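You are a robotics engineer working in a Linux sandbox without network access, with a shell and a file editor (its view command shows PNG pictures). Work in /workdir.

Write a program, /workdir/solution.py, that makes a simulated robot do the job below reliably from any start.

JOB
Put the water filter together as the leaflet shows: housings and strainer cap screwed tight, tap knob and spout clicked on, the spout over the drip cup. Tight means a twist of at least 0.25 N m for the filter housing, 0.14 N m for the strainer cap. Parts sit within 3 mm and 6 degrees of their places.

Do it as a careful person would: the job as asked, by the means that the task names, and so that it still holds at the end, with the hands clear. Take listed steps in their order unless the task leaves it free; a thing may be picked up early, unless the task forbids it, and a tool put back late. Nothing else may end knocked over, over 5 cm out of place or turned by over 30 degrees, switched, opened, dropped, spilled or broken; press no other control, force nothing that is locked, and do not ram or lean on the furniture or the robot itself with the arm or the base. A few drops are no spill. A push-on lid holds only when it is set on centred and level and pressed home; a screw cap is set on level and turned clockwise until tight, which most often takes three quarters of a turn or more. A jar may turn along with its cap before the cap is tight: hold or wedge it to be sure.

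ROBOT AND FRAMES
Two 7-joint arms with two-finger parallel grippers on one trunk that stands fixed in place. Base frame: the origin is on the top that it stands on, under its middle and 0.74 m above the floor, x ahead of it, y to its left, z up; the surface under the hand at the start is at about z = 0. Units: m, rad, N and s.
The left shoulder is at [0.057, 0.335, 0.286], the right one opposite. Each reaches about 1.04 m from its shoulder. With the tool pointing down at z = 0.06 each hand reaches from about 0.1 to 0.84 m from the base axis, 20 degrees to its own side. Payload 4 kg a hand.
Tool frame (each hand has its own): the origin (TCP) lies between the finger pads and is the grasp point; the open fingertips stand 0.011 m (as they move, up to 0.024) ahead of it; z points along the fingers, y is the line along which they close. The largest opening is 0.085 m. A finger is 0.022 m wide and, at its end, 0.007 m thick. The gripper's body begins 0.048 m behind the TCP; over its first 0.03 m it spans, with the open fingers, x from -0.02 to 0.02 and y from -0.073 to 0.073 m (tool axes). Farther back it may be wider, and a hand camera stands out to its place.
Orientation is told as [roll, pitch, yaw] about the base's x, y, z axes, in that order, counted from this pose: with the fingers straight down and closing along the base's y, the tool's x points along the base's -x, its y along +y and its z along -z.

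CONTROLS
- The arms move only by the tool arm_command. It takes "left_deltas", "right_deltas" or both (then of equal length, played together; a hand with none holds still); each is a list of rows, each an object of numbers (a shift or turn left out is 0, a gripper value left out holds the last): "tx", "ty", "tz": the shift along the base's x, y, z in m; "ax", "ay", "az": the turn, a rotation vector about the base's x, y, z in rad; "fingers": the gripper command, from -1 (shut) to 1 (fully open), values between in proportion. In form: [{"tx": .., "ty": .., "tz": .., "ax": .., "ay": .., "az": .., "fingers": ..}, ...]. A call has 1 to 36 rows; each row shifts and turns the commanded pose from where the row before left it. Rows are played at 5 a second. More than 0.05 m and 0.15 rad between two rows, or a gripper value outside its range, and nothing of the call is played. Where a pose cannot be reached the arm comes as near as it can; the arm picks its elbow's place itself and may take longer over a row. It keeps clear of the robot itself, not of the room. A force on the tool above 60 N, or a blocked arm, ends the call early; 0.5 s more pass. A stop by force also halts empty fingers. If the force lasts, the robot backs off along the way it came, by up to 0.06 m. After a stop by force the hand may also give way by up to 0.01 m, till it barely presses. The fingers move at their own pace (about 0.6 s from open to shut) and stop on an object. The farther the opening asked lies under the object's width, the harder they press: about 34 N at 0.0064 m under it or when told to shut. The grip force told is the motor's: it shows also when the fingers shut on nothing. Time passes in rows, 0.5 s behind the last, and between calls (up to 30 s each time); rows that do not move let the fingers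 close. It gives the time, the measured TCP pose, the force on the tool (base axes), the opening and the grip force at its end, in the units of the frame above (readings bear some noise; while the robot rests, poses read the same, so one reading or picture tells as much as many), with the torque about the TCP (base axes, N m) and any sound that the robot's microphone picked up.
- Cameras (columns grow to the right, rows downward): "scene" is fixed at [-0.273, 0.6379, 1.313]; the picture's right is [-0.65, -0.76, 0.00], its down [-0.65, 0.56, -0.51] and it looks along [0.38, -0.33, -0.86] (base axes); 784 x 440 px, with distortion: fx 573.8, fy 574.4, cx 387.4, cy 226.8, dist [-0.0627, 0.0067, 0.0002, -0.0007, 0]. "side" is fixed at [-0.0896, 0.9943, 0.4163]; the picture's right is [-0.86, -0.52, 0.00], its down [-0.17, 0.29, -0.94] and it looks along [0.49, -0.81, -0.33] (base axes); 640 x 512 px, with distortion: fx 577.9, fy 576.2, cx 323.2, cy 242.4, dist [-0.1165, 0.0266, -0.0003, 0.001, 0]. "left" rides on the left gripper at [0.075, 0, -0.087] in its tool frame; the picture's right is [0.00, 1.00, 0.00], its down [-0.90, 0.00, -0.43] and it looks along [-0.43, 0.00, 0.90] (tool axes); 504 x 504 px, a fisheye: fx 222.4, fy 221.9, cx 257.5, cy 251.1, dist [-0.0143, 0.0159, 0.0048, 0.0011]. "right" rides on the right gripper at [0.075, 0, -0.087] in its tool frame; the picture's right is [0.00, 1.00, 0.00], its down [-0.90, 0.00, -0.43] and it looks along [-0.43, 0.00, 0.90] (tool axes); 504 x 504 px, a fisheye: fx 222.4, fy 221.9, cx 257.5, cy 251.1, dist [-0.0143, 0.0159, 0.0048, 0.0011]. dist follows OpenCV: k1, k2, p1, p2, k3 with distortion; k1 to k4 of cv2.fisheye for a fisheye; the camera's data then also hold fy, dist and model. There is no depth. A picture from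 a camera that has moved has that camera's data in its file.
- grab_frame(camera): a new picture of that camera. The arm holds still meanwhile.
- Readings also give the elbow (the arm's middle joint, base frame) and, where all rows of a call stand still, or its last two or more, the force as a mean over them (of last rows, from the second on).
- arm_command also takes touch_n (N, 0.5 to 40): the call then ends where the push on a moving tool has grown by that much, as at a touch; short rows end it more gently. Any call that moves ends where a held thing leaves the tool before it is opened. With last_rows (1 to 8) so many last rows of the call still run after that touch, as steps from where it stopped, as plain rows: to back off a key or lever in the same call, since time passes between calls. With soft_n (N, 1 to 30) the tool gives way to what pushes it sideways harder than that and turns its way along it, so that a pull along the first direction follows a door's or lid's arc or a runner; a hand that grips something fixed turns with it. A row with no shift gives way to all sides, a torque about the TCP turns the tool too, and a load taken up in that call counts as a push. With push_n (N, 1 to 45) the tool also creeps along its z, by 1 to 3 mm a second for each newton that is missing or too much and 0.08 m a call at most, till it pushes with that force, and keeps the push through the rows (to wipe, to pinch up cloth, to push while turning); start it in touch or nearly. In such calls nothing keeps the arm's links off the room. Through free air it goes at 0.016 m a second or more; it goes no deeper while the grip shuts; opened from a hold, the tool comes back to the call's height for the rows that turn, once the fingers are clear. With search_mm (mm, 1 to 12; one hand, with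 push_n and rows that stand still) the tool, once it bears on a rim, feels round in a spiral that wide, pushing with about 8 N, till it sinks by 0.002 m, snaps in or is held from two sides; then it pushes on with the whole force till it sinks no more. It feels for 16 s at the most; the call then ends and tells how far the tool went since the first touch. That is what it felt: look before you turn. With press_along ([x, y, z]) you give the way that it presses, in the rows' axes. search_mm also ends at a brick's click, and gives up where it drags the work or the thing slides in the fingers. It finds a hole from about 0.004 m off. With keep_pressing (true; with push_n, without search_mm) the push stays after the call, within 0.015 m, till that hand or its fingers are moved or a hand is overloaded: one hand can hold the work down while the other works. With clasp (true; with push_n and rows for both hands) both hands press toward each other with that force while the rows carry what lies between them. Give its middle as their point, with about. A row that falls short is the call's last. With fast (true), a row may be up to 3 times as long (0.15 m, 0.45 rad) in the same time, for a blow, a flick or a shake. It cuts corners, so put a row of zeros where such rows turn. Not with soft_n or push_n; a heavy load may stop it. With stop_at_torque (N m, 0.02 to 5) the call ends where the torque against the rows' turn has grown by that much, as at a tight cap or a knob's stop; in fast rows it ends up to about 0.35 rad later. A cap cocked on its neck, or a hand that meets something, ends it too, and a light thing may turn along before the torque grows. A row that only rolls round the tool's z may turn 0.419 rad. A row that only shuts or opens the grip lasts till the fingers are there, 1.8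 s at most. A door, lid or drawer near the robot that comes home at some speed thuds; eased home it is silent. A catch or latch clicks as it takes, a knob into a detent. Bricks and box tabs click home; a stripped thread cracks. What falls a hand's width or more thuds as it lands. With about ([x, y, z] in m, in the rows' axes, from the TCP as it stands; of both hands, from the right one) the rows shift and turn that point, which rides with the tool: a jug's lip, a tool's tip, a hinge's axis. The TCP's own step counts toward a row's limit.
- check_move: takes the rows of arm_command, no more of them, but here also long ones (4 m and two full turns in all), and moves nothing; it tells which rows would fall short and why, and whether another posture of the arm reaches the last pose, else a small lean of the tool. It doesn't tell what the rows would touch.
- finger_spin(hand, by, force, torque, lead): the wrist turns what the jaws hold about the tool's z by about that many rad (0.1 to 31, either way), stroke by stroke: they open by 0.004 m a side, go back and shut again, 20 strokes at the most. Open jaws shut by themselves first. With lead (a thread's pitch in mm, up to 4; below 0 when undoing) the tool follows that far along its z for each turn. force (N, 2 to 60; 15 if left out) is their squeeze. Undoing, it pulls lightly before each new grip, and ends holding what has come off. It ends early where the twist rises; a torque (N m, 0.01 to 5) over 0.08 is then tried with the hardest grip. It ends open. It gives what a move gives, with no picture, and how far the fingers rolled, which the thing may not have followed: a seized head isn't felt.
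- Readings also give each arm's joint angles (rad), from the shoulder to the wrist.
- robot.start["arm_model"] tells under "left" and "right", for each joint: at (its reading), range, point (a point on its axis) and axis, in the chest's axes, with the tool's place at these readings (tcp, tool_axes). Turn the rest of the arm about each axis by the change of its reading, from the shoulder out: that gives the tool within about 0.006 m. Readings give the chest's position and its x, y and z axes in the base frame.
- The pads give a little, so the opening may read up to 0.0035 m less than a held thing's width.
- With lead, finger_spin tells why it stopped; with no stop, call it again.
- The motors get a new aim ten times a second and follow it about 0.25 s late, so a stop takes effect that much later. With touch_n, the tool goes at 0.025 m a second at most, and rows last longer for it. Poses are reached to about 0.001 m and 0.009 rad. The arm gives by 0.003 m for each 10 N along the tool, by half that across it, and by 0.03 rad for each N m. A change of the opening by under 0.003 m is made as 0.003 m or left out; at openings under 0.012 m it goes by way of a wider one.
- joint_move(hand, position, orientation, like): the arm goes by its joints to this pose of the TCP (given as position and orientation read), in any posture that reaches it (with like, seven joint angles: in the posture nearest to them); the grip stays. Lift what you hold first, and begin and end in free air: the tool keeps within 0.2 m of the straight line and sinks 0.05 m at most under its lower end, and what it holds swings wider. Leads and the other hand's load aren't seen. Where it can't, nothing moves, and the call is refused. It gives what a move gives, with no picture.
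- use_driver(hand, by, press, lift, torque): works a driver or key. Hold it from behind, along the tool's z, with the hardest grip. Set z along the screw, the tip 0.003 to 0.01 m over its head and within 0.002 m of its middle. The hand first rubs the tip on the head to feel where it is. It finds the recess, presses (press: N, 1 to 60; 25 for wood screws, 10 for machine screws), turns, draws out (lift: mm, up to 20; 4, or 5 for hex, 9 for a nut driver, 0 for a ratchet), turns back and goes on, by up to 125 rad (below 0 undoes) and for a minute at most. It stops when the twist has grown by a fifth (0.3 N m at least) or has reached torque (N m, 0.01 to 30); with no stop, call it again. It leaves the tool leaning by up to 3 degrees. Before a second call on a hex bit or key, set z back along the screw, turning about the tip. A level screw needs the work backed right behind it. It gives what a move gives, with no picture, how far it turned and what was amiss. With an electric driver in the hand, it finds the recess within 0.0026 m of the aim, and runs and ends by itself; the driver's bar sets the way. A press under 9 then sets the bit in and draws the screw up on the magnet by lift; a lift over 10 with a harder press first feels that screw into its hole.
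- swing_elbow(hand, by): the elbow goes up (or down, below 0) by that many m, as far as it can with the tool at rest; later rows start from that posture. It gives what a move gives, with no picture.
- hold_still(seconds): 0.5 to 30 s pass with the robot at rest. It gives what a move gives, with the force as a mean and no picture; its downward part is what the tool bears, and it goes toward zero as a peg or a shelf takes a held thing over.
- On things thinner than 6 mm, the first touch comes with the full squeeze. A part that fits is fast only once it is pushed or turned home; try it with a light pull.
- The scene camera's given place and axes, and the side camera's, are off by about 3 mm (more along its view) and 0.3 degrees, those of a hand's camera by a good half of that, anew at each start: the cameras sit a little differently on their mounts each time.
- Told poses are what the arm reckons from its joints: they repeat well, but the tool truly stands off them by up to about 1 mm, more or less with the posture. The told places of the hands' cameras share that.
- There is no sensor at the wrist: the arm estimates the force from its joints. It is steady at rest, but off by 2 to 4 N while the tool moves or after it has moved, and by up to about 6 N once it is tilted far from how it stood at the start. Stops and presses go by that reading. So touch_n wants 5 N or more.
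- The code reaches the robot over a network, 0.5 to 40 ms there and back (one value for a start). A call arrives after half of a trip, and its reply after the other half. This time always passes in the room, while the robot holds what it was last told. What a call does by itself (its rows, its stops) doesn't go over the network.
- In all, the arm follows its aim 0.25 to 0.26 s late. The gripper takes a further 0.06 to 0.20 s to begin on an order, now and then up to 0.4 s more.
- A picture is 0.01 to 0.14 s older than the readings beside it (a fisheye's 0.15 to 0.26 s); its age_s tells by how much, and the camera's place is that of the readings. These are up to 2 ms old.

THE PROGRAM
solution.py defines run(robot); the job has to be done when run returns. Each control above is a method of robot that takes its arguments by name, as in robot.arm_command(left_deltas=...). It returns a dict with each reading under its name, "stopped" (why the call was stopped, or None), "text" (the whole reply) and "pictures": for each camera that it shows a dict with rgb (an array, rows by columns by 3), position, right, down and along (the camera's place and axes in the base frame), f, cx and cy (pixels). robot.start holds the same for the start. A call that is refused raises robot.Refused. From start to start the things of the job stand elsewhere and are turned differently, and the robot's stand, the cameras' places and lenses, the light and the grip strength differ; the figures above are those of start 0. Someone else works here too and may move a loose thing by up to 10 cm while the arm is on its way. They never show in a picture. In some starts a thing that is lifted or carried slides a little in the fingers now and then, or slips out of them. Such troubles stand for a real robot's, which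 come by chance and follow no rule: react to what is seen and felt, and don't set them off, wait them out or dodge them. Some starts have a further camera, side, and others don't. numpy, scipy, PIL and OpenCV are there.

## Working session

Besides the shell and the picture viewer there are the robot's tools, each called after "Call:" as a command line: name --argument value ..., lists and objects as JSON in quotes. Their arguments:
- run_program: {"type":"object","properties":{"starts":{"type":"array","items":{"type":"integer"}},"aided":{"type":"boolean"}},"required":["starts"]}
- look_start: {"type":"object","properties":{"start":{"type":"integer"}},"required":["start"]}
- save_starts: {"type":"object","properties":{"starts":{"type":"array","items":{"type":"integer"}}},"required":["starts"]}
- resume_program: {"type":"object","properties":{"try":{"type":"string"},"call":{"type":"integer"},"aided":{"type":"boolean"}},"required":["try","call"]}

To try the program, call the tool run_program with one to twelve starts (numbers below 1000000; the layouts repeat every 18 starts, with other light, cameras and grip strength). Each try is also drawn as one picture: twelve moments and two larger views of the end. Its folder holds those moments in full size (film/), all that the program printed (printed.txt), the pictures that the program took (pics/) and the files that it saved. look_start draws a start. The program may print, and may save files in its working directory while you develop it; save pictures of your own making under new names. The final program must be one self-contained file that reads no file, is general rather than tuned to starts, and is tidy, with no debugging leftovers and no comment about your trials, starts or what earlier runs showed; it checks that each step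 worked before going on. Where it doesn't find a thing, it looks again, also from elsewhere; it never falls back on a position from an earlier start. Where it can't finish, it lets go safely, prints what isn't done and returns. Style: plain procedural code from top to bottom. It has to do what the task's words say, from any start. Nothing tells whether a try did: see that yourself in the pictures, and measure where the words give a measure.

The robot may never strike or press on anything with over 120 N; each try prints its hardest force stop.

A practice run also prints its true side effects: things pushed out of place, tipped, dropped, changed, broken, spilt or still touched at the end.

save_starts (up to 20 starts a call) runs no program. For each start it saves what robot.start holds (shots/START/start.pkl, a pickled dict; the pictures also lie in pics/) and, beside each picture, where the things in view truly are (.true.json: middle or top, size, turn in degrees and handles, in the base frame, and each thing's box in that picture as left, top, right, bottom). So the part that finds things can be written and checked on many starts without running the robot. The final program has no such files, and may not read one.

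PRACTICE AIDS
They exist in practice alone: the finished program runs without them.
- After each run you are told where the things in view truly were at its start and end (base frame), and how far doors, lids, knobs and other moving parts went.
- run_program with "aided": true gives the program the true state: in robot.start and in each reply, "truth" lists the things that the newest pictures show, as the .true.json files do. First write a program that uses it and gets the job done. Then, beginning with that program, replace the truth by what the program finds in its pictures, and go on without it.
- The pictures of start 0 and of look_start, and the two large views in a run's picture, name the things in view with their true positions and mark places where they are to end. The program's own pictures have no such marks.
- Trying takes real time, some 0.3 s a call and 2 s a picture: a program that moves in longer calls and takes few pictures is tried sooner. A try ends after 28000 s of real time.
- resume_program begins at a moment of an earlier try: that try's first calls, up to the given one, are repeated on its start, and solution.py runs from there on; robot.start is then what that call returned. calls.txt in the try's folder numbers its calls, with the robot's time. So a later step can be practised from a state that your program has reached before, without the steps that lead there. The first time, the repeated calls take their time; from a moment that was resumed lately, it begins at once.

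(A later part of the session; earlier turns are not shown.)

```bash
cd /workdir && cat src/c_vision.py src/d_find.py
```

```text
# ---------------------------------------------------------------- pictures

def eye(view):
    """The camera's pose, corrected for how it sits on its mount."""
    return view['told'] @ W['mount'][view['hand']]


def project(view, points):
    T = eye(view)
    x, y, z = np.moveaxis((points - T[:3, 3]) @ T[:3, :3], -1, 0)
    off = np.hypot(x, y) + 1e-9
    angle = np.minimum(np.arctan2(off, z), 1.5)
    scale = angle * np.polyval(view['lens'], angle ** 2) / off
    return np.stack([x * scale, y * scale], -1) * view['focus'] + view['middle']


def make_view(picture, hand, readings):
    """A picture with its camera's data, and with a fourth layer that is 0 where it shows the robot."""
    axes = Rotation.from_matrix(np.c_[picture['right'], picture['down'], picture['along']]).as_matrix()
    view = dict(hand=hand, told=pose(picture['position'], axes), lens=np.r_[picture['dist'][::-1], 1],
                focus=np.array([picture['f'], picture['fy']]), middle=np.array([picture['cx'], picture['cy']]) - .5)
    clear = np.zeros(picture['rgb'].shape[:2], np.uint8)
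    cv2.circle(clear, view['middle'].astype(int), int(.475 * len(clear)), 1, -1)
    around = unit(np.array([d for d in itertools.product((-1, 0, 1), repeat=3) if any(d)]))
    for arm in HANDS:
        width = max(readings[arm + '_gripper_width'], 0)
        balls = np.vstack([finger_balls(width), hand_balls(width)])
        balls = balls[balls[:, 2] > (-.09 if arm == hand else -1)]
        for centre, radius in zip(*robot_balls(arm, np.array(readings[arm + '_joint angles']), balls)):
            blot(clear, view, centre + (radius + .001) * around)
    for T, half in TRUNK:
        for z in np.linspace(-1, 1, 12):
            section = around * np.r_[half[[0, -2]], 0] + (0, 0, z * half[-1])
            blot(clear, view, carry(T, np.vstack([section, section + (0, 0, half[-1] / 6 * (z < 1))])))
    view['image'] = np.dstack([picture['rgb'], 255 * cv2.erode(clear, np.ones((3, 3)))])
    return view


def blot(mask, view, points):
    """Clears the part of the mask that a small convex body covers."""
    T = eye(view)
    if (unit(points - T[:3, 3]) @ T[:3, 2]).max() > .3:
        cv2.fillConvexPoly(mask, cv2.convexHull(project(view, points).round().astype(np.int32)), 0)


def pixels(view, where):
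    """The colours at these places in a picture, kept above 0, and how far they are clear of the robot."""
    values = cv2.remap(view['image'], where[..., 0], where[..., 1], cv2.INTER_LINEAR).astype(np.float32)
    return values[..., :3] + 10, values[..., 3] / 255


def sample(view, points):
    return pixels(view, project(view, points).astype(np.float32))


def guise(kind, T, camera):
    """The outline that suits this view: on a map, from the side, or with the strainer's hoops too close to tell apart."""
    sight, lying = camera - T[:3, 3], abs(T[2, 2]) < .75
    name = 'side' if lying or (kind == 'spout' and T[2, 3] > .1 and unit(sight)[2] < .8) else 'outline'
    if kind == 'strainer':
        spacing = np.linalg.norm(np.cross(sight, T[:3, 2])) / (sight @ sight)
        name = 'mapped' if sight[2] > 9 and not lying else 'blurred' if spacing < 2 or sight @ sight > .35 ** 2 else name
    return KINDS[kind].get(name, KINDS[kind]['outline'])


def silhouette(kind, T, camera):
    """The edges of a thing as seen from there: their places, outward directions and colours."""
    rows = reframe(guise(kind, T, camera), T)
    back = unit(camera - rows[:, :3])
    facing = (rows[:, 6:9] * back).sum(1)
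    shown = (rows[:, 15] > 0) | ((facing > 0) != ((rows[:, 9:12] * back).sum(1) > 0))
    out = np.cross(rows[:, 3:6], back) * np.where((facing > 0) | (rows[:, 15] > 0), 1, -1)[:, None]
    shown &= np.linalg.norm(out, axis=1) > .3
    out = unit(out[shown])
    return rows[shown, :3] + out * rows[shown, 15:], out, rows[shown, 12:15]


def fall(thing, change, colour):
    """How much a change in the picture looks like leaving this colour.

    On chrome, and on a housing, which may be darker than a sunlit table, any change counts a little.
    """
    amount = (change * colour).sum(-1)
    return np.maximum(amount, 2 * np.abs(change[..., 2])) if thing['kind'] in ('spout', 'housing') else amount


def against(colours, ground):
    """Repaints chrome seen from close by, whose streaks would pass for edges, by how much it differs from the ground."""
    change = np.log(colours / ground)
    level = change.mean(-1, keepdims=True)
    difference = np.hypot(level / .4, np.linalg.norm(change - level, axis=-1, keepdims=True) / .1)
    return np.exp(-.2 * np.tanh(difference) * Y)


def unhidden(points, camera, solids):
    line_of_sight = points[:, None] + np.geomspace(.006, .3, 22)[:, None] * unit(camera - points)[:, None]
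    return (gap(line_of_sight, solids, .002) > .001).all(1)


def edges(thing, view, reach, others):
    """Looks across the thing's outline, reach pixels each way, for the edge in the picture.

    Gives for each point in plain sight its place, its outward direction, the size of a pixel there,
    how many pixels farther out the edge lies and how clear that edge is.
    """
    camera = eye(view)[:3, 3]
    points, out, colour = silhouette(thing['kind'], thing['pose'], camera)
    distance = np.linalg.norm(camera - points, axis=1)
    own = [(thing['pose'] @ T, half) for T, half in KINDS[thing['kind']].get('opaque', ())]
    keep = unhidden(points, camera, others) & unhidden(points + .022 * unit(camera - points), camera, own) & (distance < .7)
    if not keep.any():
        return np.zeros((0, 3)), np.zeros((0, 3)), *np.zeros((3, 0))
    points, out, colour, pixel = points[keep], out[keep], colour[keep], np.maximum(distance[keep], .14) / view['focus'][0]
    steps, stride = np.arange(-reach - 2, reach + 2.1, .5), (out * pixel[:, None])[:, None]
    across, clear = sample(view, points[:, None] + steps[:, None] * stride)
    if thing['kind'] == 'spout' and distance.min() < .28:
        across = against(across, sample(view, points[:, None] + 8.5 * stride)[0])
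    drop = fall(thing, np.log(across[:, :-6] / across[:, 6:]), colour[:, None])
    change = across[:, 1:-5] - across[:, 5:-1] + across[:, 2:-4] - across[:, 4:-2]
    steps = steps[3:-3]
    level = (across[:, 1:-7] + across[:, 7:-1]) / 2
    before, top, after = [fall(thing, part / level, colour[:, None]) for part in (change[:, :-2], change[:, 1:-1], change[:, 2:])]
    merit = (top >= np.maximum(before, after)) * np.minimum(top, 1.6) * (1 - .4 * (steps[1:-1] / reach) ** 2)
    i, at = np.arange(len(points)), merit.argmax(1)
    offset = steps[at + 1] + .25 * np.clip((after - before) / np.maximum(2 * top - before - after, 1e-6), -1, 1)[i, at]
    clarity = np.clip(drop[i, at + 1], 0, 1) * (merit[i, at] > 0) * clear[i, at + 1] * clear[i, at + 7]
    keep = clear[:, len(steps) // 2 - 1:len(steps) // 2 + 8].min(1) > .99
    return points[keep], out[keep], pixel[keep], offset[keep], clarity[keep]


def normal_equations(thing, view, reach, others, centre):
    """Least-squares terms for a shift of the thing and a turn about the centre.

    Wild points count little, and so does an offset that all edges share, since blur can cause that.
    """
    points, out, pixel, offset, clarity = edges(thing, view, reach, others)
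    J = np.hstack([out, np.cross(points - centre, out)]) / pixel[:, None]
    weight = clarity ** 2 / (1 + (offset / (.35 * reach)) ** 2)
    weighted = J.T * weight - np.outer(weight @ J, weight) / (weight.sum() + 10)
    return weighted @ J, weighted @ offset


def fit(thing, views, spread, others=(), reaches=(5, 4, 3, 2, 2), frame=None):
    """Moves the thing onto its outline in the pictures, and gives how well it then matches (0 to 1).

    spread tells how far it may be off: shifts along and turns about the axes of frame.
    """
    frame = pose(thing['pose'][:3, 3]) if frame is None else frame
    centre, axes = frame[:3, 3], np.kron(np.eye(2), frame[:3, :3])
    stiffness = axes @ np.diag(1 / np.square(spread)) @ axes.T
    moved = np.zeros(6)
    for reach in reaches:
        terms = [normal_equations(thing, view, reach, others, centre) for view in views]
        step = np.linalg.solve(stiffness + sum(t[0] for t in terms), sum(t[1] for t in terms) - stiffness @ moved)
        thing['pose'] = pose(centre + step[:3], turn(step[3:])) @ shifted(thing['pose'], -centre)
        centre, moved = centre + step[:3], moved + step
    return match(thing, views, others)


def match(thing, views, others=()):
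    """The share of the thing's outline that the pictures bear out; what is hardly seen gets little."""
    found = seen = 0
    for view in views:
        _, _, pixel, offset, clarity = edges(thing, view, 2, others)
        weight = np.minimum(1, .0015 / pixel) ** 2
        found += (weight * clarity * np.exp(-(offset / 1.8) ** 2)).sum()
        seen += weight.sum()
    return found / (seen + 6)


def in_sight(thing, view, others):
    """The share of the thing's outline that this picture could show."""
    return len(edges(thing, view, 2, others)[0]) / (len(silhouette(thing['kind'], thing['pose'], eye(view)[:3, 3])[0]) + 1)


def right_way_round(thing, views, others):
    """Above 0 if the pictures show the part's hollow end, which is dark in its middle, at the end where it should be."""
    spec, T, total = KINDS[thing['kind']], thing['pose'], 0
    mouth, hole, least = spec['mouth']
    radii = np.array([.4 * hole, .6 * hole + .4 * spec['radius']])
    for view, end in itertools.product(views, (1, -1)):
        face = carry(T, radii[:, None, None] * (spin(Z, circle(12)) @ X) + end * spec['half'] * Z)
        camera = eye(view)[:3, 3]
        colours, clear = sample(view, face)
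        shown = (clear.min(0) > .99) & unhidden(face[1], camera, others)
        if end * T[:3, 2] @ unit(camera - face[0, 0]) > (.7 if thing['kind'] == 'housing' else .35) and shown.sum() > 6:
            inner, outer = np.median(colours[:, shown, 2], axis=1)
            total += end * mouth * np.clip(np.log(outer / inner) / least - 1, -1, 1)
    return total


def calibrate(thing, spread, views, others):
    """Finds how the hand cameras sit on their mounts, from views of one thing from many sides."""
    stiffness = np.diag(1 / np.square(np.r_[spread, np.tile((.001, .001, .002, .002, .002, .002), 2)]))
    moved = np.zeros(18)
    for hand, at in zip(HANDS, (6, 12)):
        moved[at:at + 6] = np.r_[W['mount'][hand][:3, 3], turn_between(np.eye(3), W['mount'][hand][:3, :3])]
    for reach in (4, 3, 2, 2, 2):
        A, b = stiffness.copy(), -stiffness @ moved
        centre = thing['pose'][:3, 3]
        for view in views:
            H, g = normal_equations(thing, view, reach, others, centre)
            R, lever = eye(view)[:3, :3], centre - eye(view)[:3, 3]
            J, at = np.eye(6, 18), 6 + 6 * HANDS.index(view['hand'])
            J[:, at:at + 6] = -np.block([[R, np.cross(R.T, lever).T], [np.zeros((3, 3)), R]])
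            A, b = A + J.T @ H @ J, b + J.T @ g
        step = np.linalg.solve(A, b)
        moved += step
        thing['pose'] = pose(centre + step[:3], turn(step[3:6]) @ thing['pose'][:3, :3])
        for hand in {view['hand'] for view in views}:
            at = 6 + 6 * HANDS.index(hand)
            W['mount'][hand] = pose(moved[at:at + 3], turn(moved[at + 3:at + 6]))


# ---------------------------------------------------------------- finding things

# How far a thing may be off, along and about x, y and z, as it stands, lies or leans on something.
STANDING, LYING, ASKEW = (.02, .02, .0002, .0005, .0005, .3), (.02, .02, .001, .015, .015, .3), (.02, .02, .005, .15, .15, .3)


def top_view(scan, height, cell):
    """The scanned area as seen from straight above, sharp for what lies at this height."""
    key = round(height / .006), cell
    if key not in scan['maps']:
        low, high = scan['area']
        cells = np.ceil((high - low) / cell / 6).astype(int)
        x, y = np.meshgrid(*[low[i] + (np.arange(cells[i]) * 6 + 2.5) * cell for i in (0, 1)], indexing='ij')
        points = np.stack([x, y, np.full_like(x, key[0] * .006)], -1)
        size = tuple(6 * cells[::-1])
        total, weights = 0, 1e-9
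        for view in scan['views']:
            camera = eye(view)[:3, 3]
            sight = points[:, :, None] + np.linspace(.04, .7, 8)[:, None] * (camera - points)[:, :, None]
            weight = (gap(sight, scan['screens'], .002) > 0).all(-1) * unit(camera - points)[..., 2] ** 5
            where = cv2.resize(project(view, points).astype(np.float32), size)
            flat, clear = pixels(view, where)
            weight = cv2.resize(weight.astype(np.float32), size) * clear * cv2.blur(clear, (9, 9)) ** 4
            if weight.max() > 0:
                usual = np.median(flat[::4, ::4][weight[::4, ::4] >= .2 * weight[::4, ::4].max()], 0)
                total, weights = total + np.log(flat / usual) * weight[..., None], weights + weight[..., None]
        scan['maps'][key] = cv2.GaussianBlur(total / weights, (0, 0), .6)
    return scan['maps'][key]


def ridges(flat):
    """How much each place stands out as a thin streak, as a chrome tube does on any ground."""
    disc = cv2.getStructuringElement(cv2.MORPH_ELLIPSE, (7, 7))
    return np.minimum(np.maximum(*[cv2.morphologyEx(flat @ np.float32(colour), cv2.MORPH_TOPHAT, disc) for colour in (PALE, (2, -4, 2))]), .5)


def candidates(kind, stances, scan, cell, count, taken=()):
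    """The most likely poses of a thing in the scanned area; stances are its poses at x = y = 0."""
    shape = np.array(top_view(scan, 0, cell).shape[:2])
    best, which, levels = np.full(shape, -9, np.float32), np.zeros(shape, int), {}
    border = int(.36 / cell)
    places = np.dstack([*(scan['area'][0][:, None, None] + cell * np.indices(shape)), np.zeros(shape)])
    unknown = gap(places + .013 * Z, solids_of(W['things'], SEARCH_ORDER) + TRUNK, .01) > .006
    for n, stance in enumerate(stances):
        points, out, colours = silhouette(kind, stance, np.array([.001, .002, 50]))
        chosen = np.linspace(0, len(points) - 1, min(len(points), 60)).astype(int)
        total = np.zeros(shape, np.float32)
        for point, way, colour in zip(points[chosen], out[chosen], colours[chosen]):
            key = round(point[2] / .006), tuple(colour)
            if key not in levels:
                flat = top_view(scan, point[2], cell)
                level = ridges(flat) * unknown if kind == 'spout' else flat @ colour.astype(np.float32)
                levels[key] = np.pad(level, border, 'edge')
            (a, b), (c, d) = [border + np.round(point[:2] / cell + by * way[:2]).astype(int) for by in (-.8, 1.6)]
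            drop = levels[key][a:a + shape[0], b:b + shape[1]] - levels[key][c:c + shape[0], d:d + shape[1]]
            total += np.clip(drop, -.3, .8, out=drop)
        total /= len(chosen) + 1
        which[total > best] = n
        best = np.maximum(best, total)
    best[gap(places + stances[0][:3, 3] + .003 * Z, taken, .006) < .005] = -9
    found = []
    for _ in range(count):
        i, j = np.unravel_index(best.argmax(), shape)
        if best[i, j] > .08:
            found.append(shifted(stances[which[i, j]], places[i, j]))
        cv2.circle(best, (int(j), int(i)), 8, -9, -1)
    return found
def make_scan(views, low, high):
    return dict(views=views, area=np.array([low, high], float), maps={}, screens=solids_of(W['things'], ['leaflet']))


def things_of(kind):
    return [thing for thing in W['things'] if thing['kind'] == kind]


def covers(thing, p, margin=0.):
    """Whether a point lies over the base or a tray."""
    half = KINDS[thing['kind']]['solids'][0][1]
    return (np.abs((p - thing['pose'][:3, 3]) @ thing['pose'][:3, :2]) < half[:2] + margin).all()


def floor_under(p):
    return max([0] + [height for kind, height in (('tray', .004), ('base', DECK)) for t in things_of(kind) if covers(t, p)])


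def find_large(kind, scan, yaws, count=1):
    found = []
    for T in candidates(kind, pose(R=spin(Z, yaws)), scan, .005, count + 3):
        thing = dict(kind=kind, pose=T)
        thing['match'] = fit(thing, scan['views'], STANDING, scan['screens'], (8, 6, 5, 4, 3, 2))
        found.append(thing)
    kept = []
    for thing in sorted(found, key=lambda t: -t['match']):
        if thing['match'] > .25 and all(np.linalg.norm(thing['pose'][:3, 3] - t['pose'][:3, 3]) > .2 for t in kept):
            kept.append(thing)
    return kept[:count]


def find_table(scan):
    """The table's two corners: on each side, the first long straight edge on the way out from the robot."""
    flat = top_view(scan, 0, .005)
    grid = [scan['area'][0, axis] + .005 * np.arange(flat.shape[axis]) for axis in (0, 1)]
    inner = np.array([(-.03, -.5), (.62, .38)])
    corners = np.zeros((2, 2))
    for axis, other, share in ((0, 1, 65), (1, 0, 35)):
        band = np.moveaxis(flat, axis, 0)[:, (grid[other] > inner[0, other]) & (grid[other] < inner[1, other])]
        step, where = np.percentile(np.abs(band[2:] - band[:-2]).sum(-1), share, axis=1), grid[axis][1:-1]
        for side, beyond in enumerate((inner[0, axis] - where, where - inner[1, axis])):
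            strength = step * (beyond > 0)
            corners[side, axis] = where[np.argmin(np.where(strength > .4 * strength.max(), beyond, 9))]
    return corners


def stances_of(kind):
    """The ways a part can rest on a level surface at height 0, in groups that are searched together."""
    spec, yaws = KINDS[kind], spin(Z, circle(64))
    if kind == 'ring':
        return [pose((0, 0, .0105))[None], pose((0, 0, .0025))[None]]
    if kind == 'spout':
        return [pose(R=yaws @ spin(Y, -.035)), pose(.015 * Z, np.vstack([yaws @ spin(X, way * 1.645) for way in (1, -1)]))]
    return [pose((0, 0, spec['half']))[None], pose((0, 0, spec['radius']), yaws[:32:2] @ spin(Y, np.pi / 2))]


def leaning_spouts():
    """The ways the spout can hang from the base with its bend on the table."""
    R = np.vstack([spin(Z, circle(40)) @ spin(X, way * 1.87) @ spin(Z, roll) for way in (1, -1) for roll in (-.45, 0, .45)])
    return raised(pose(R=R), .006 - (GOOSENECK @ R[:, 2].T).min(0))


def views_near(views, p):
    """The nearest few pictures in which the robot does not hide this place."""
    def remoteness(view):
        return np.linalg.norm(eye(view)[:3, 3] - p) + 1 - sample(view, p[None, None])[1][0, 0]
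    return sorted(views, key=remoteness)[:5]


def core(thing):
    """Points well inside the thing."""
    if thing['kind'] == 'ring':
        return carry(thing['pose'], spin(Z, circle(12)) @ X * .025)
    return np.vstack([carry(T, np.outer(np.linspace(-.8, .8, 5) * half[-1], Z)) for T, half in solids_of([thing])])


def middle(thing):
    return core(thing).mean(0)


def bottom(kind, T):
    """The height of a part's lowest point at this pose."""
    return min(S[2, 3] - abs(S[2, 2]) * half[1] - np.hypot(*S[2, :2]) * half[0] for S, half in solids_of([dict(kind=kind, pose=T)]))


def settle(thing, views, others, reaches=(4, 3, 2, 2)):
    """Fits a resting part to the pictures, trying also the ways of resting that look much like this one."""
    kind, T = thing['kind'], thing['pose']
    if kind != 'spout' and abs(T[2, 2]) < .5 and not thing.get('askew'):
        T = pose(T[:3, 3], turn(np.cross(T[:3, 2], unit(T[:3, 2] * (1, 1, 0)))) @ T[:3, :3])
    options = [dict(thing, pose=T)] + [dict(thing, pose=T @ FLIP)] * (kind == 'housing')
    if kind == 'strainer':
        options += [dict(kind=kind, pose=shifted(stance, (*T[:2, 3], floor_under(T[:3, 3]))), askew=False)
                    for group in stances_of(kind) for stance in group[::2]]
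    for option in options:
        spread = ASKEW if option.get('askew') else STANDING if abs(option['pose'][2, 2]) > .9 else LYING
        if len(views) == 1:
            spread = np.minimum(spread, (1, 1, .001, .03, .03, 1))
        option['match'] = fit(option, views, spread, others, reaches, pose(middle(option)))
    best = max(options, key=lambda option: option['match'])
    if kind == 'housing':
        # Its two ends differ little, so what earlier pictures showed still counts for half.
        lead = thing.get('lead', 0) / 2 + options[0]['match'] - options[1]['match'] + .15 * right_way_round(options[0], views, others)
        best = dict(options[int(lead < 0)], lead=min(abs(lead), .2))
    elif 'mouth' in KINDS[kind] and right_way_round(best, views, others) < 0:
        best['pose'] = best['pose'] @ FLIP
        best['match'] = match(best, views, others)
    thing.update(best)


def try_askew(thing, views, others):
    """Lets the part leave its level rest, if the pictures clearly show it leaning on something or raised."""
    if thing['kind'] == 'spout' and thing['pose'][2, 2] > .9:
        return
    free = dict(thing, askew=True)
    for reaches in ((7, 5, 4), (4, 3, 2, 2)):
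        settle(free, views, others, reaches)
    tilt = np.arccos(min(1, abs(free['pose'][:3, 2] @ thing['pose'][:3, 2])))
    differs = thing['kind'] == 'spout' or tilt > .09 or abs(middle(free) - middle(thing))[2] > .004
    sunk = min(map(floor_under, core(free))) - bottom(free['kind'], free['pose'])
    free['match'] -= .04
    if free['match'] > thing['match'] and differs and sunk < (.006 if thing['kind'] == 'spout' and tilt > .09 else .002):
        thing.update(free)


def screens(without=None):
    """What can hide a thing from a camera."""
    return solids_of([thing for thing in W['things'] if thing is not without and thing['kind'] not in ('tray', 'rails')])


def stands_at(thing, seat):
    """Whether a part stands on this seat, however it is turned."""
    T = np.linalg.inv(W['base']['pose'] @ seat) @ thing['pose']
    return np.hypot(*T[:2, 3]) < .005 and abs(T[2, 3]) < .013 and abs(T[2, 2]) > .93


def light_in_neck(views):
    """For each picture that looks into the neck, how light it is there beside the deck: an empty neck is dark."""
    ring, others = spin(Z, circle(8)) @ X, solids_of(W['things'], ['cap', 'housing', 'spout', 'leaflet'])
    points = carry(W['base']['pose'], np.array([(*NECK, .06) + .003 * ring, (*NECK, DECK) + .026 * ring]))
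    shares = []
    for view in views:
        camera = eye(view)[:3, 3]
        colours, clear = sample(view, points)
        if unit(camera - points[0, 0])[2] > .8 and clear[0].min() > .99 and unhidden(points[0], camera, others).all():
            shares.append(np.median(colours[0, :, 1]) / np.median(colours[1, :, 1]))
    return shares


def within(thing, area):
    points = core(thing)
    return (np.abs(points[:, :2] - area.mean(0)) < np.ptp(area, axis=0) / 2).all() and points[:, 2].min() > 0


def has_room(thing):
    """Whether a part would be on its seat there, or clear of all that is known."""
    seated = any(stands_at(thing, seat) for kind, _, seat in STEPS if kind == thing['kind'])
    return ((seated or gap(core(thing), screens() + TRUNK).min() > .001)
            and all(apart(thing['pose'], known['pose']) > .015 for known in things_of(thing['kind'])))


def doubts(thing):
    """How often a part of this kind was thought to be here and did not turn out to be."""
    return sum(gone['kind'] == thing['kind'] and apart(gone['pose'], thing['pose']) < .012 for gone in W['gone'])


def guesses_for(kind, scan, count):
    """Poses in which a part may be found, in rounds: on the table, on the base and, for the spout, between the two."""
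    solids = screens() + TRUNK
    for floor in (.002, DECK):
        poses = [T for stances in stances_of(kind) for T in candidates(kind, raised(stances, floor), scan, .0025, count, solids)]
        poses = [raised(T, floor_under(T[:3, 3]) - floor) for T in poses if abs(floor_under(T[:3, 3]) - floor) < .01]
        poses = [T for T in poses if kind != 'ring' or T[2, 3] < floor + .006 or any(covers(t, T[:3, 3]) for t in things_of('tray'))]
        if floor == DECK:
            poses += [W['base']['pose'] @ seat for name, _, seat in STEPS if name == kind]
        if floor == DECK and kind == 'ring':
            poses += [T for name, _, seat in STEPS if name == kind for T in W['base']['pose'] @ seat @ HANGING]
        if floor < DECK and kind == 'spout':
            poses += [tray['pose'] @ pose(R=spin(Z, yaw)) @ SPOUT_ON_TRAY for tray in things_of('tray') for yaw in (0, np.pi)]
        yield poses
    if kind == 'spout':
        yield candidates(kind, leaning_spouts(), scan, .0025, count, solids)


def find_parts(kind, scan, count, share):
    """Adds up to so many parts of one kind to the known things, if their match is this share of a sure one."""
    found = []
    for poses in guesses_for(kind, scan, 3 * count + 7) if count else ():
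        fitted, others = [dict(kind=kind, pose=T) for T in poses], screens() + TRUNK
        for thing in fitted:
            settle(thing, views_near(scan['views'], middle(thing)), others)
        for rank, thing in enumerate(sorted(fitted, key=lambda t: -t['match'])):
            if rank < count + 2 or (kind == 'spout' and abs(thing['pose'][2, 2]) < .9):
                try_askew(thing, views_near(scan['views'], middle(thing)), others)
            thing['match'] -= .15 * max(0, doubts(thing) - (thing['match'] > KINDS[kind]['sure']))
        for thing in sorted(fitted, key=lambda t: -t['match']):
            likely = thing['match'] > share * KINDS[kind]['sure'] and within(thing, scan['area'])
            if len(found) < count and likely and has_room(thing):
                found.append(thing)
                W['things'].append(thing)
        if len(found) == count:
            return found
    if kind == 'strainer' and count and min(light_in_neck(scan['views']), default=0) > .6:
        found = [dict(kind=kind, pose=W['base']['pose'] @ seat) for name, _, seat in STEPS if name == kind]
        W['things'] += found
    return found
```

```bash
cd /workdir && cat src/e_move.py src/g_plan.py
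```

```text
# ---------------------------------------------------------------- moving

PARK = np.array([0, -.25, 0, 1, 0, 1.9, 0])
# Hands and loads travel at this height or above, well clear of any loose part.
HIGH = .15
# The last look at a part is taken from this far back along the fingers.
NEAR = .05


def call(control, **arguments):
    """Works one of the robot's controls, keeps its readings and tells whether it ran to its end."""
    W['now'] = getattr(W['robot'], control)(**arguments)
    W['clicked'] |= any(sound in str(W['now'].get('heard')) for sound in ('snap', 'click'))
    return not W['now']['stopped']


def other(hand):
    return HANDS[hand == 'left']


def joints(hand):
    return np.array(W['now'][hand + '_joint angles'])


def width(hand):
    return W['now'][hand + '_gripper_width']


def tool(hand):
    R = Rotation.from_euler('xyz', W['now'][hand + '_orientation']).as_matrix()
    return pose(W['now'][hand + '_position'], R @ DOWN)


def play(hand, rows, **options):
    return all(call('arm_command', **{hand + '_deltas': rows[i:i + 36]}, **options) for i in range(0, len(rows), 36))


def fingers(opening):
    return [{'fingers': float(np.clip(2 * opening / OPEN - 1, -1, 1))}]


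def rows_of(shift, twist, step):
    count = max(1, int(np.ceil(np.linalg.norm(shift) / step)), int(np.ceil(np.linalg.norm(twist) / .141)))
    return [dict(zip(('tx', 'ty', 'tz', 'ax', 'ay', 'az'), (np.r_[shift, twist] / count).tolist()))] * count


def line(hand, T, step=.03, told=None, **options):
    """Goes straight to the pose; told is the pose last commanded, for when a load has bent the arm away from it."""
    here = tool(hand) if told is None else told
    return play(hand, rows_of(T[:3, 3] - here[:3, 3], turn_between(here[:3, :3], T[:3, :3]), step), **options)


def feel(hand, T, step=.005, force=7, near=.002):
    """Goes straight toward the pose until something is touched, and gives how far it stays short."""
    left = apart(tool(hand), T)
    for _ in range(4):
        arrived = line(hand, T, step, touch_n=force)
        before, left = left, apart(tool(hand), T)
        if arrived or left < near or before - left < .001:
            break
    return left


def arm_solids(hand, q):
    T, elbow = forward(hand, q)
    wrist = backed(T, WRIST)[:3, 3]
    return [rod(W['arm'][hand]['shoulder'], elbow, .065), rod(elbow, wrist, .06), rod(wrist, backed(T, -.025)[:3, 3], .1)]


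def walls():
    """The walls to the right of the table and ahead of it."""
    (_, right), (front, _) = W['table']
    return [box((0, right - .505, 0), (2, .5, 2)), box((front + .512, 0, 0), (.5, 2, 2))]


def room(without=None):
    """All that stands still: the trunk, the things, the walls, the table and whatever may lie beyond its left edge."""
    things = [thing for thing in W['things'] if thing is not without]
    arches = [(thing['pose'] @ ARCH[0], ARCH[1]) for thing in things if thing['kind'] == 'spout' and thing['pose'][2, 2] > .9]
    return (TRUNK + solids_of(things) + arches + walls()
            + [box((0, 0, -.5), (2, 2, .5)), box((0, W['table'][1, 1] + .53, 0), (2, .5, .1))])


def clearance(hand, q, balls, solids):
    centres, radii = robot_balls(hand, q, balls)
    return gap(centres, solids, .085) - radii


def load(hand):
    return next((thing for thing in W['things'] if 'held' in thing and hand == W['hand']), None)


def load_balls(hand):
    """Balls, in the tool frame, that cover the part in this hand."""
    held = [dict(load(hand), pose=load(hand)['held'])] if load(hand) else []
    return [np.c_[carry(T, np.outer(np.linspace(-1, 1, 6) * max(half[1] - half[0] / 2, 0), Z)), [half[0]] * 6]
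            for T, half in solids_of(held)]


def effort_of(hand, way):
    """How long a way through these joint angles takes; a load is better not carried higher than need be."""
    return (np.abs(np.diff(way, axis=0)).max(1) + .3).sum() + (6 * forward(hand, way)[0][:, 2, 3].max() if load(hand) else 0)


def route(hand, goal):
    """The quickest clear way to these joint angles, as a list of joint angles, or None."""
    start, shoulder = joints(hand), W['arm'][hand]['shoulder']
    balls = np.vstack([finger_balls(max(width(hand), 0)), hand_balls(max(width(hand), 0)), *load_balls(hand)])
    tallest = .115 if things_of('leaflet') else .28
    solids = room(load(hand)) + arm_solids(other(hand), joints(other(hand))) + [box((0, 0, 0), (2, 2, tallest))]
    ends = np.array([start, goal])
    end_poses, end_room = forward(hand, ends)[0], clearance(hand, ends, balls, solids).min(1)
    stops = []
    for q, T in zip(ends, end_poses):
        out = (backed(T, WRIST)[:3, 3] - shoulder) * (1, 1, 0)
        lifts = [up * Z + pull * (.42 * unit(out) - out) for up, pull in ((.07, 0), (.16, 0), (.12, .6), (.26, 1))]
        above, slack = inverse(hand, shifted(np.array([T] * len(lifts)), np.array(lifts)))
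        above[:, 6] = q[6]
        stops.append([None, *above[slack > .03]])
    hubs = [None] + [np.r_[pan, lean, 0, bend, 0, np.pi - lean - bend, (start[6] + goal[6]) / 2]
                     for pan in (start[0], (start[0] + goal[0]) / 2, goal[0], 0) for lean, bend in ((.2, 1.8), (.2, 1.5), (-.1, 1.5))]
    ways = [[q for q in (start, a, hub, b, goal) if q is not None] for a, hub, b in itertools.product(stops[0], hubs, stops[1])]
    known, best, least = {}, None, .012
    for way in sorted(ways, key=lambda way: effort_of(hand, np.array(way))):
        lack = 0
        for a, b in zip(way, way[1:]):
            key = a.tobytes(), b.tobytes()
            if key not in known and lack < least:
                q = np.linspace(a, b, 4 + int(np.abs(b - a)[:6].max() / .04 + abs(b - a)[6] / .15))
                wanted = (end_room - .3 * np.abs(end_room) + .2 * apart(forward(hand, q)[0][:, None], end_poses)).min(1)
                known[key] = (np.minimum(wanted, .02) - clearance(hand, q, balls, solids).min(1)).max()
            lack = max(lack, known.get(key, 0))
        if lack <= 0:
            return way[1:]
        if lack < least:
            best, least = way[1:], lack
    return best


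def swing(hand, goal, halvings=3):
    """Goes by the joints, in pieces so short that the tool neither sinks nor strays on them and the robot accepts them."""
    q = np.linspace(joints(hand), goal, 9)
    path = forward(hand, q)[0]
    places = path[:, :3, 3]
    if places[::8, 2].min() - places[:, 2].min() < .03 and np.linalg.norm(places[4] - places[::8].mean(0)) < .12:
        try:
            return call('joint_move', hand=hand, position=places[-1].tolist(), like=goal.tolist(),
                        orientation=Rotation.from_matrix(path[-1, :3, :3] @ DOWN).as_euler('xyz').tolist())
        except W['robot'].Refused:
            if not halvings:
                raise
            halvings -= 1
    return swing(hand, q[4], halvings) and swing(hand, goal, halvings)


def travel_by_joints(hand, goal):
    if np.abs(goal - joints(hand)).max() < .08 and apart(forward(hand, goal)[0], tool(hand)) < .002:
        return True
    for _ in range(2):
        way = route(hand, goal)
        try:
            return way is not None and all(swing(hand, q) for q in way)
        except W['robot'].Refused:
            # A load close to the robot's body has to be drawn clear of it first.
            if tool(hand)[0, 3] > .3 or not line(hand, shifted(tool(hand), (.06, 0, .04))):
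                break
    return False


def park(hand):
    return np.abs(joints(hand) - PARK).max() < .2 or travel_by_joints(hand, PARK)


def make_way(hand):
    """Parks the other arm, and this one before it if it is in the way of that."""
    return park(other(hand)) or (park(hand) and park(other(hand)))


def travel(hand, T):
    """Brings the tool to a pose high over the table, with the other arm out of the way."""
    goal, slack = inverse(hand, T)
    return slack > 0 and make_way(hand) and travel_by_joints(hand, goal)


def look(hand):
    call('hold_still', seconds=.5)
    return make_view(W['robot'].grab_frame(camera=hand)['pictures'][hand], hand, W['now'])


# ---------------------------------------------------------------- choosing grips

def grips_of(kind):
    """The ways to hold a part: tool poses in its frame, the width between the pads, and how poor each hold is."""
    spec, grips = KINDS[kind], []
    if kind == 'ring':
        for side, roll, pitch, depth in itertools.product((1, -1), np.arange(-3, 4) * .14, (0, .14, -.14), (.003, .0018)):
            T = backed(pose((0, side * .0238, 0), spin(X, roll) @ spin(Y, pitch) @ DOWN), tip(.006) - depth)
            grips.append((T, .007, 2 * abs(roll) + 4 * abs(pitch) + 1.2 * (depth < .002)))
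    else:
        balls = np.vstack([finger_balls(spec['opening']), hand_balls(spec['opening'])])
        tilts = (10, 20, 30, 38, 46, 55, 72, 90) + (108, 126) * (kind == 'spout')
        tilts = np.radians([0, *tilts, *np.negative(tilts)])
        depths = (-.004, .0005, .0035, .006) if spec['opening'] < .04 else (.005, .011)
        for (low, high, across, frames), tilt, depth in itertools.product(spec['holds'], tilts, depths):
            for place in np.arange(high - .003, low + .007, -.005):
                grip = backed(pose(place * Z, spin(Y, tilt) @ DOWN), tip(across) - depth)
                x, _, z = carry(np.linalg.inv(grip), np.outer(np.arange(low + .0005, high, .001), Z)).T
                contact = .001 * ((np.abs(x) < .0105) * np.clip((tip(across) - z) / .003, 0, 1)).sum()
                grips += [(T, across, 2 * max(0, 1 - contact / .018)) for T in frames @ grip
                          if contact > .006 and (gap(carry(T, balls[:, :3]), spec['solids']) > balls[:, 3]).all()]
        if kind in ('housing', 'cap', 'knob', 'cup'):
            grips += [(FLIP @ T, across, poor) for T, across, poor in grips if -.9 < T[2, 2] < -.1]
    return [np.array(column) for column in zip(*grips)]


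def unfitness(kind, grips):
    """How badly each grip serves for fitting the part.

    What clicks on needs a straight push, and the spout only points the right way if the pads lie flat on its bend.
    A long part that the camera sees end on may swing unnoticed.
    """
    if kind == 'spout':
        on_bend = (np.abs(grips[:, 1, 1]) > .9) & (grips[:, 2, 3] > .08)
        return 20 * (1 + grips[:, 2, 2]) + .5 * (grips[:, 0, 0] < 0) + 12 * ~on_bend
    if kind == 'knob':
        return 7 * (1 + grips[:, 2, 2])
    sight = np.arccos(np.abs(unit(carry(grips, [CAMERA])[:, 0])[:, 2]))
    return 8 * np.maximum(0, 1 - sight / .42) * (KINDS[kind]['half'] > .04)


def turns_of(kind, count=36):
    """The turns that leave a part looking the same."""
    turns = pose(R=spin(Z, circle(1 if kind == 'spout' else count)))
    return np.vstack([turns, FLIP @ turns]) if 'either_way' in KINDS[kind] else turns


def over(T):
    """The pose at the height of travel from which the tool comes to T: down first, then along its fingers."""
    near = backed(T, NEAR)
    return raised(near, np.maximum(0, HIGH - backed(near, -.024)[..., 2, 3]))


def lift_of(kind, T):
    """How far a part at this pose is raised to come to the height of travel."""
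    return max(.04, HIGH - bottom(kind, T))


def rate(hand, thing, tools, lift, opening=None, margin=1.):
    """How awkward it is to grip or let go of the part with the tool at each of these poses; inf where it cannot be done.

    margin scales the room that is asked for: plans get all of it, so that they survive small corrections.
    """
    spec, flat = KINDS[thing['kind']], tools.reshape(-1, 4, 4)
    shut = opening or (.006 if thing['kind'] == 'ring' else spec['holds'][0][2])
    opening = opening or spec['opening']
    pads = np.vstack([finger_balls(opening), finger_balls(shut)[:4], finger_balls(shut)[13:17]])
    balls = np.vstack([pads, hand_balls(opening)])
    solids = room(thing) + arm_solids(other(hand), PARK)
    index = np.flatnonzero(flat[:, 2, 2] < -.5)
    T = flat[index]
    path = np.array([T, backed(T, .02), backed(T, NEAR), over(T), raised(T, .3 * lift), raised(T, lift)])
    q, slack = inverse(hand, path)
    good = (slack.min(0) > .04 * margin) & (np.abs(q - q[0])[..., 4:].max((0, 2)) < 1)
    tight = np.ones((2, len(T)))
    for step in q:
        room_left = clearance(hand, step[good], balls, solids)
        tight[:, good] = np.minimum(tight[:, good], [room_left[:, :len(pads)].min(1), room_left[:, len(pads):].min(1)])
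        good &= (tight[0] > .0015 * margin - .0012 * (thing['kind'] == 'ring')) & (tight[1] > .004 * margin)
    cost = .8 * np.arccos(np.clip(-T[:, 2, 2], -1, 1)) + .06 * np.abs(q[0, :, 6])
    for weight, amount, enough in ((1.2, tight[0], .006), (1.5, tight[1], .02), (1, slack.min(0), .3), (.7, np.abs(q[..., 5]).min(0), .45)):
        cost += weight * np.maximum(0, 1 - amount / enough)
    for failed_hand, failed in W['failed']:
        cost += 2 * ((failed_hand == hand) & (apart(T, failed) < .03) & ((T[:, :3, :3] * failed[:3, :3]).sum((1, 2)) > 2.8))
    costs = np.full(len(flat), np.inf)
    costs[index[good]] = cost[good]
    return costs.reshape(tools.shape[:-2])


def rate_site(hand, thing, T, grips, margin=1.):
    """For each grip, the cost and the tool's pose at the best turn of the part, when it is at T."""
    tools = (T @ turns_of(thing['kind']))[None] @ grips[:, None]
    costs = rate(hand, thing, tools, lift_of(thing['kind'], T), margin=margin)
    return costs.min(1), tools[np.arange(len(grips)), costs.argmin(1)]


def on_base(seat):
    """A pose on the base, which is taken to stand level."""
    T = W['base']['pose']
    return pose((T @ seat)[:3, 3], spin(Z, np.arctan2(T[1, 0], T[0, 0])) @ seat[:3, :3])


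def free_spots(thing, lying, count):
    """Poses in which a part can be put down on its way: on the bare table, or for an upright spout loosely in its socket."""
    spec = KINDS[thing['kind']]
    if thing['kind'] == 'spout' and not lying:
        spots = [on_base(pose((*SPOUT_SOCKET, .0375), spin(Z, yaw))) for yaw in circle(12)]
        others = solids_of([t for t in W['things'] if t is not thing and t is not W['base']])
        return [T for T in spots if gap(core(dict(thing, pose=T)), others).min() > .02]
    x, y = np.meshgrid(np.arange(.12, W['table'][1, 0] - .1, .02), np.arange(W['table'][0, 1] + .15, W['table'][1, 1] - .07, .02))
    places = np.stack([x, y, np.full_like(x, .005)], -1).reshape(-1, 3)
    solids = TRUNK + solids_of([t for t in W['things'] if t is not thing])
    reach = np.abs([np.linalg.norm((places - W['arm'][hand]['shoulder'])[:, :2], axis=1) - .46 for hand in HANDS])
    merit = gap(places, solids, .08) - (.2 * np.maximum(0, reach - .18) + .02 * reach).sum(0)
    stances = [pose(spec['half'] * Z)] if not lying else pose(spec['radius'] * Z, spin(Z, circle(6)) @ spin(Y, np.pi / 2))
    if thing['kind'] == 'spout':
        stances = stances_of('spout')[1][::8] @ pose((.02, 0, -.07))
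    spots = []
    for _ in range(count):
        place = places[merit.argmax()] * (1, 1, 0)
        merit[np.linalg.norm(places - place, axis=1) < .1] = -9
        spots += [shifted(stance, place) for stance in stances]
    return [T for T in spots if gap(core(dict(thing, pose=T)) * (1, 1, 0) + .005 * Z, solids).min() > spec['radius'] + .02]


def can_shift(thing, way, solids):
    """Whether a part can go this way from where it rests without running into anything."""
    room_left = gap(core(thing) + np.linspace(0, 1, 9)[:, None, None] * way, solids).min(1)
    return room_left.min() > min(room_left[0], KINDS[thing['kind']]['radius']) - .004


def plan_move(thing, goal):
    """The cost, hand, tool pose and width for picking a part up, and the spot to put it down on first, if it needs one."""
    kind = thing['kind']
    grips, widths, poor = grips_of(kind)
    poor = np.array([poor + .25 * (hand != W['hand']) for hand in HANDS])

    def rated(T):
        return [np.array(column) for column in zip(*[rate_site(hand, thing, T, grips) for hand in HANDS])]

    picks, tools = rated(thing['pose'])
    if not np.isfinite(picks.min()) or not can_shift(thing, .12 * Z, screens(thing)):
        return None
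    ends = rated(raised(goal, LET_GO.get(kind, 0)))[0] + unfitness(kind, grips)
    spots, first = [None], np.zeros(ends.shape, int)
    for lying in (False, True)[:1 + (kind != 'ring')]:
        if (poor + picks + ends).min() < 3.5 + 2.5 * lying:
            break
        for spot in free_spots(thing, lying, 3 if lying else 5):
            there = rated(spot)[0]
            by_spot = there + (poor + there + ends).min() + .5
            first[by_spot < ends], ends = len(spots), np.minimum(ends, by_spot)
            spots.append(spot)
    cost = poor + picks + ends
    best = np.unravel_index(cost.argmin(), cost.shape)
    return (cost[best], HANDS[best[0]], tools[best], widths[best[1]], spots[first[best]]) if np.isfinite(cost[best]) else None


def nudges(thing):
    """The ways to push or roll a part: where the fingertips start, their stroke, how far the part goes, and whether it rolls."""
    spec, T = KINDS[thing['kind']], thing['pose']
    centre, radius, axis = T[:3, 3], spec['radius'], unit(T[:3, 2] * (1, 1, 0))
    ways, behind, low = spin(Z, circle(12)) @ X, radius, bottom(thing['kind'], T) + min(.006, spec['half'])
    if thing['kind'] == 'spout':
        centre = centre + .037 * T[:3, 2]
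    elif abs(T[2, 2]) < .7:
        ways, behind = (axis, -axis), spec['half']
        for way, count in itertools.product(np.outer((.7, -.7), radius * np.cross(Z, axis)), (1, 2)):
            yield centre + (radius + .003) * Z - (count - 1) * way, 2 * count * way, count * way, True
    for way, length in itertools.product(ways, (.02, .04)):
        yield np.r_[centre[:2], low] - (behind + .015) * way, (length + .006) * way, length * way, False


def plan_nudge(thing):
    """The hand, its pose, its stroke and whether that rolls the part, to bring it to where fingers fit around it; or None."""
    leans = [np.eye(3)] + [turn(lean * axis) for lean in (.3, .55, .8) for axis in spin(Z, circle(12)) @ X]
    tips = backed(pose(R=np.vstack([lean @ spin(Z, circle(24)) @ DOWN for lean in leans])), tip(0))
    tips = raised(tips, -carry(tips, finger_balls(0)[:, :3])[..., 2].min(1))
    grips, options = grips_of(thing['kind'])[0], []
    for start, stroke, way, rolling in nudges(thing):
        moved, tools = dict(thing, pose=shifted(thing['pose'], way)), shifted(tips, start)
        if within(moved, W['table']) and can_shift(thing, way, room(thing)):
            gripping = min(rate_site(hand, thing, moved['pose'], grips)[0].min() for hand in HANDS)
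            for hand in HANDS:
                # A copy is rated at the start, so that the part itself counts as being in the way there.
                cost = np.max([rate(hand, part, shifted(tools, share * stroke), .04, .001)
                               for part, share in ((dict(thing), 0), (thing, .5), (thing, 1))], 0)
                cost += min(gripping, 9) - 20 * gap(core(moved), screens(thing) + TRUNK + walls()).min()
                options.append((cost.min(), hand, tools[cost.argmin()], stroke, rolling))
    cost, *plan = min(options, key=lambda option: option[0], default=[np.inf])
    return plan if np.isfinite(cost) else None


def plan_twist(thing, grip, opening, strokes, across):
    """The hand, first tool pose and length of stroke for turning clockwise over a part on the base, or None.

    The hand leans only where it cannot reach upright. Its fingers should open along across, unless that is zero.
    """
    for leans in ([0], [.2, -.2], [.4, -.4]):
        options = []
        for hand, lean in itertools.product(HANDS, leans):
            tools = thing['pose'] @ pose(R=spin(Z, -circle(72))) @ raised(grip @ pose(R=spin(Y, lean)), .009 * abs(lean))
            cost = rate(hand, thing, tools, .04, opening) + 10 * np.abs(tools[:, :3, 0] @ across)
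            for stroke in strokes:
                worst = np.max([np.roll(cost, -i) for i in range(stroke // 5 + 1)], 0)
                options.append((worst.min() + 200 / stroke + .5 * (hand != W['hand']), hand, tools[worst.argmin()], np.radians(stroke)))
        cost, *plan = min(options, key=lambda option: option[0])
        if np.isfinite(cost):
            return plan
    return None
```

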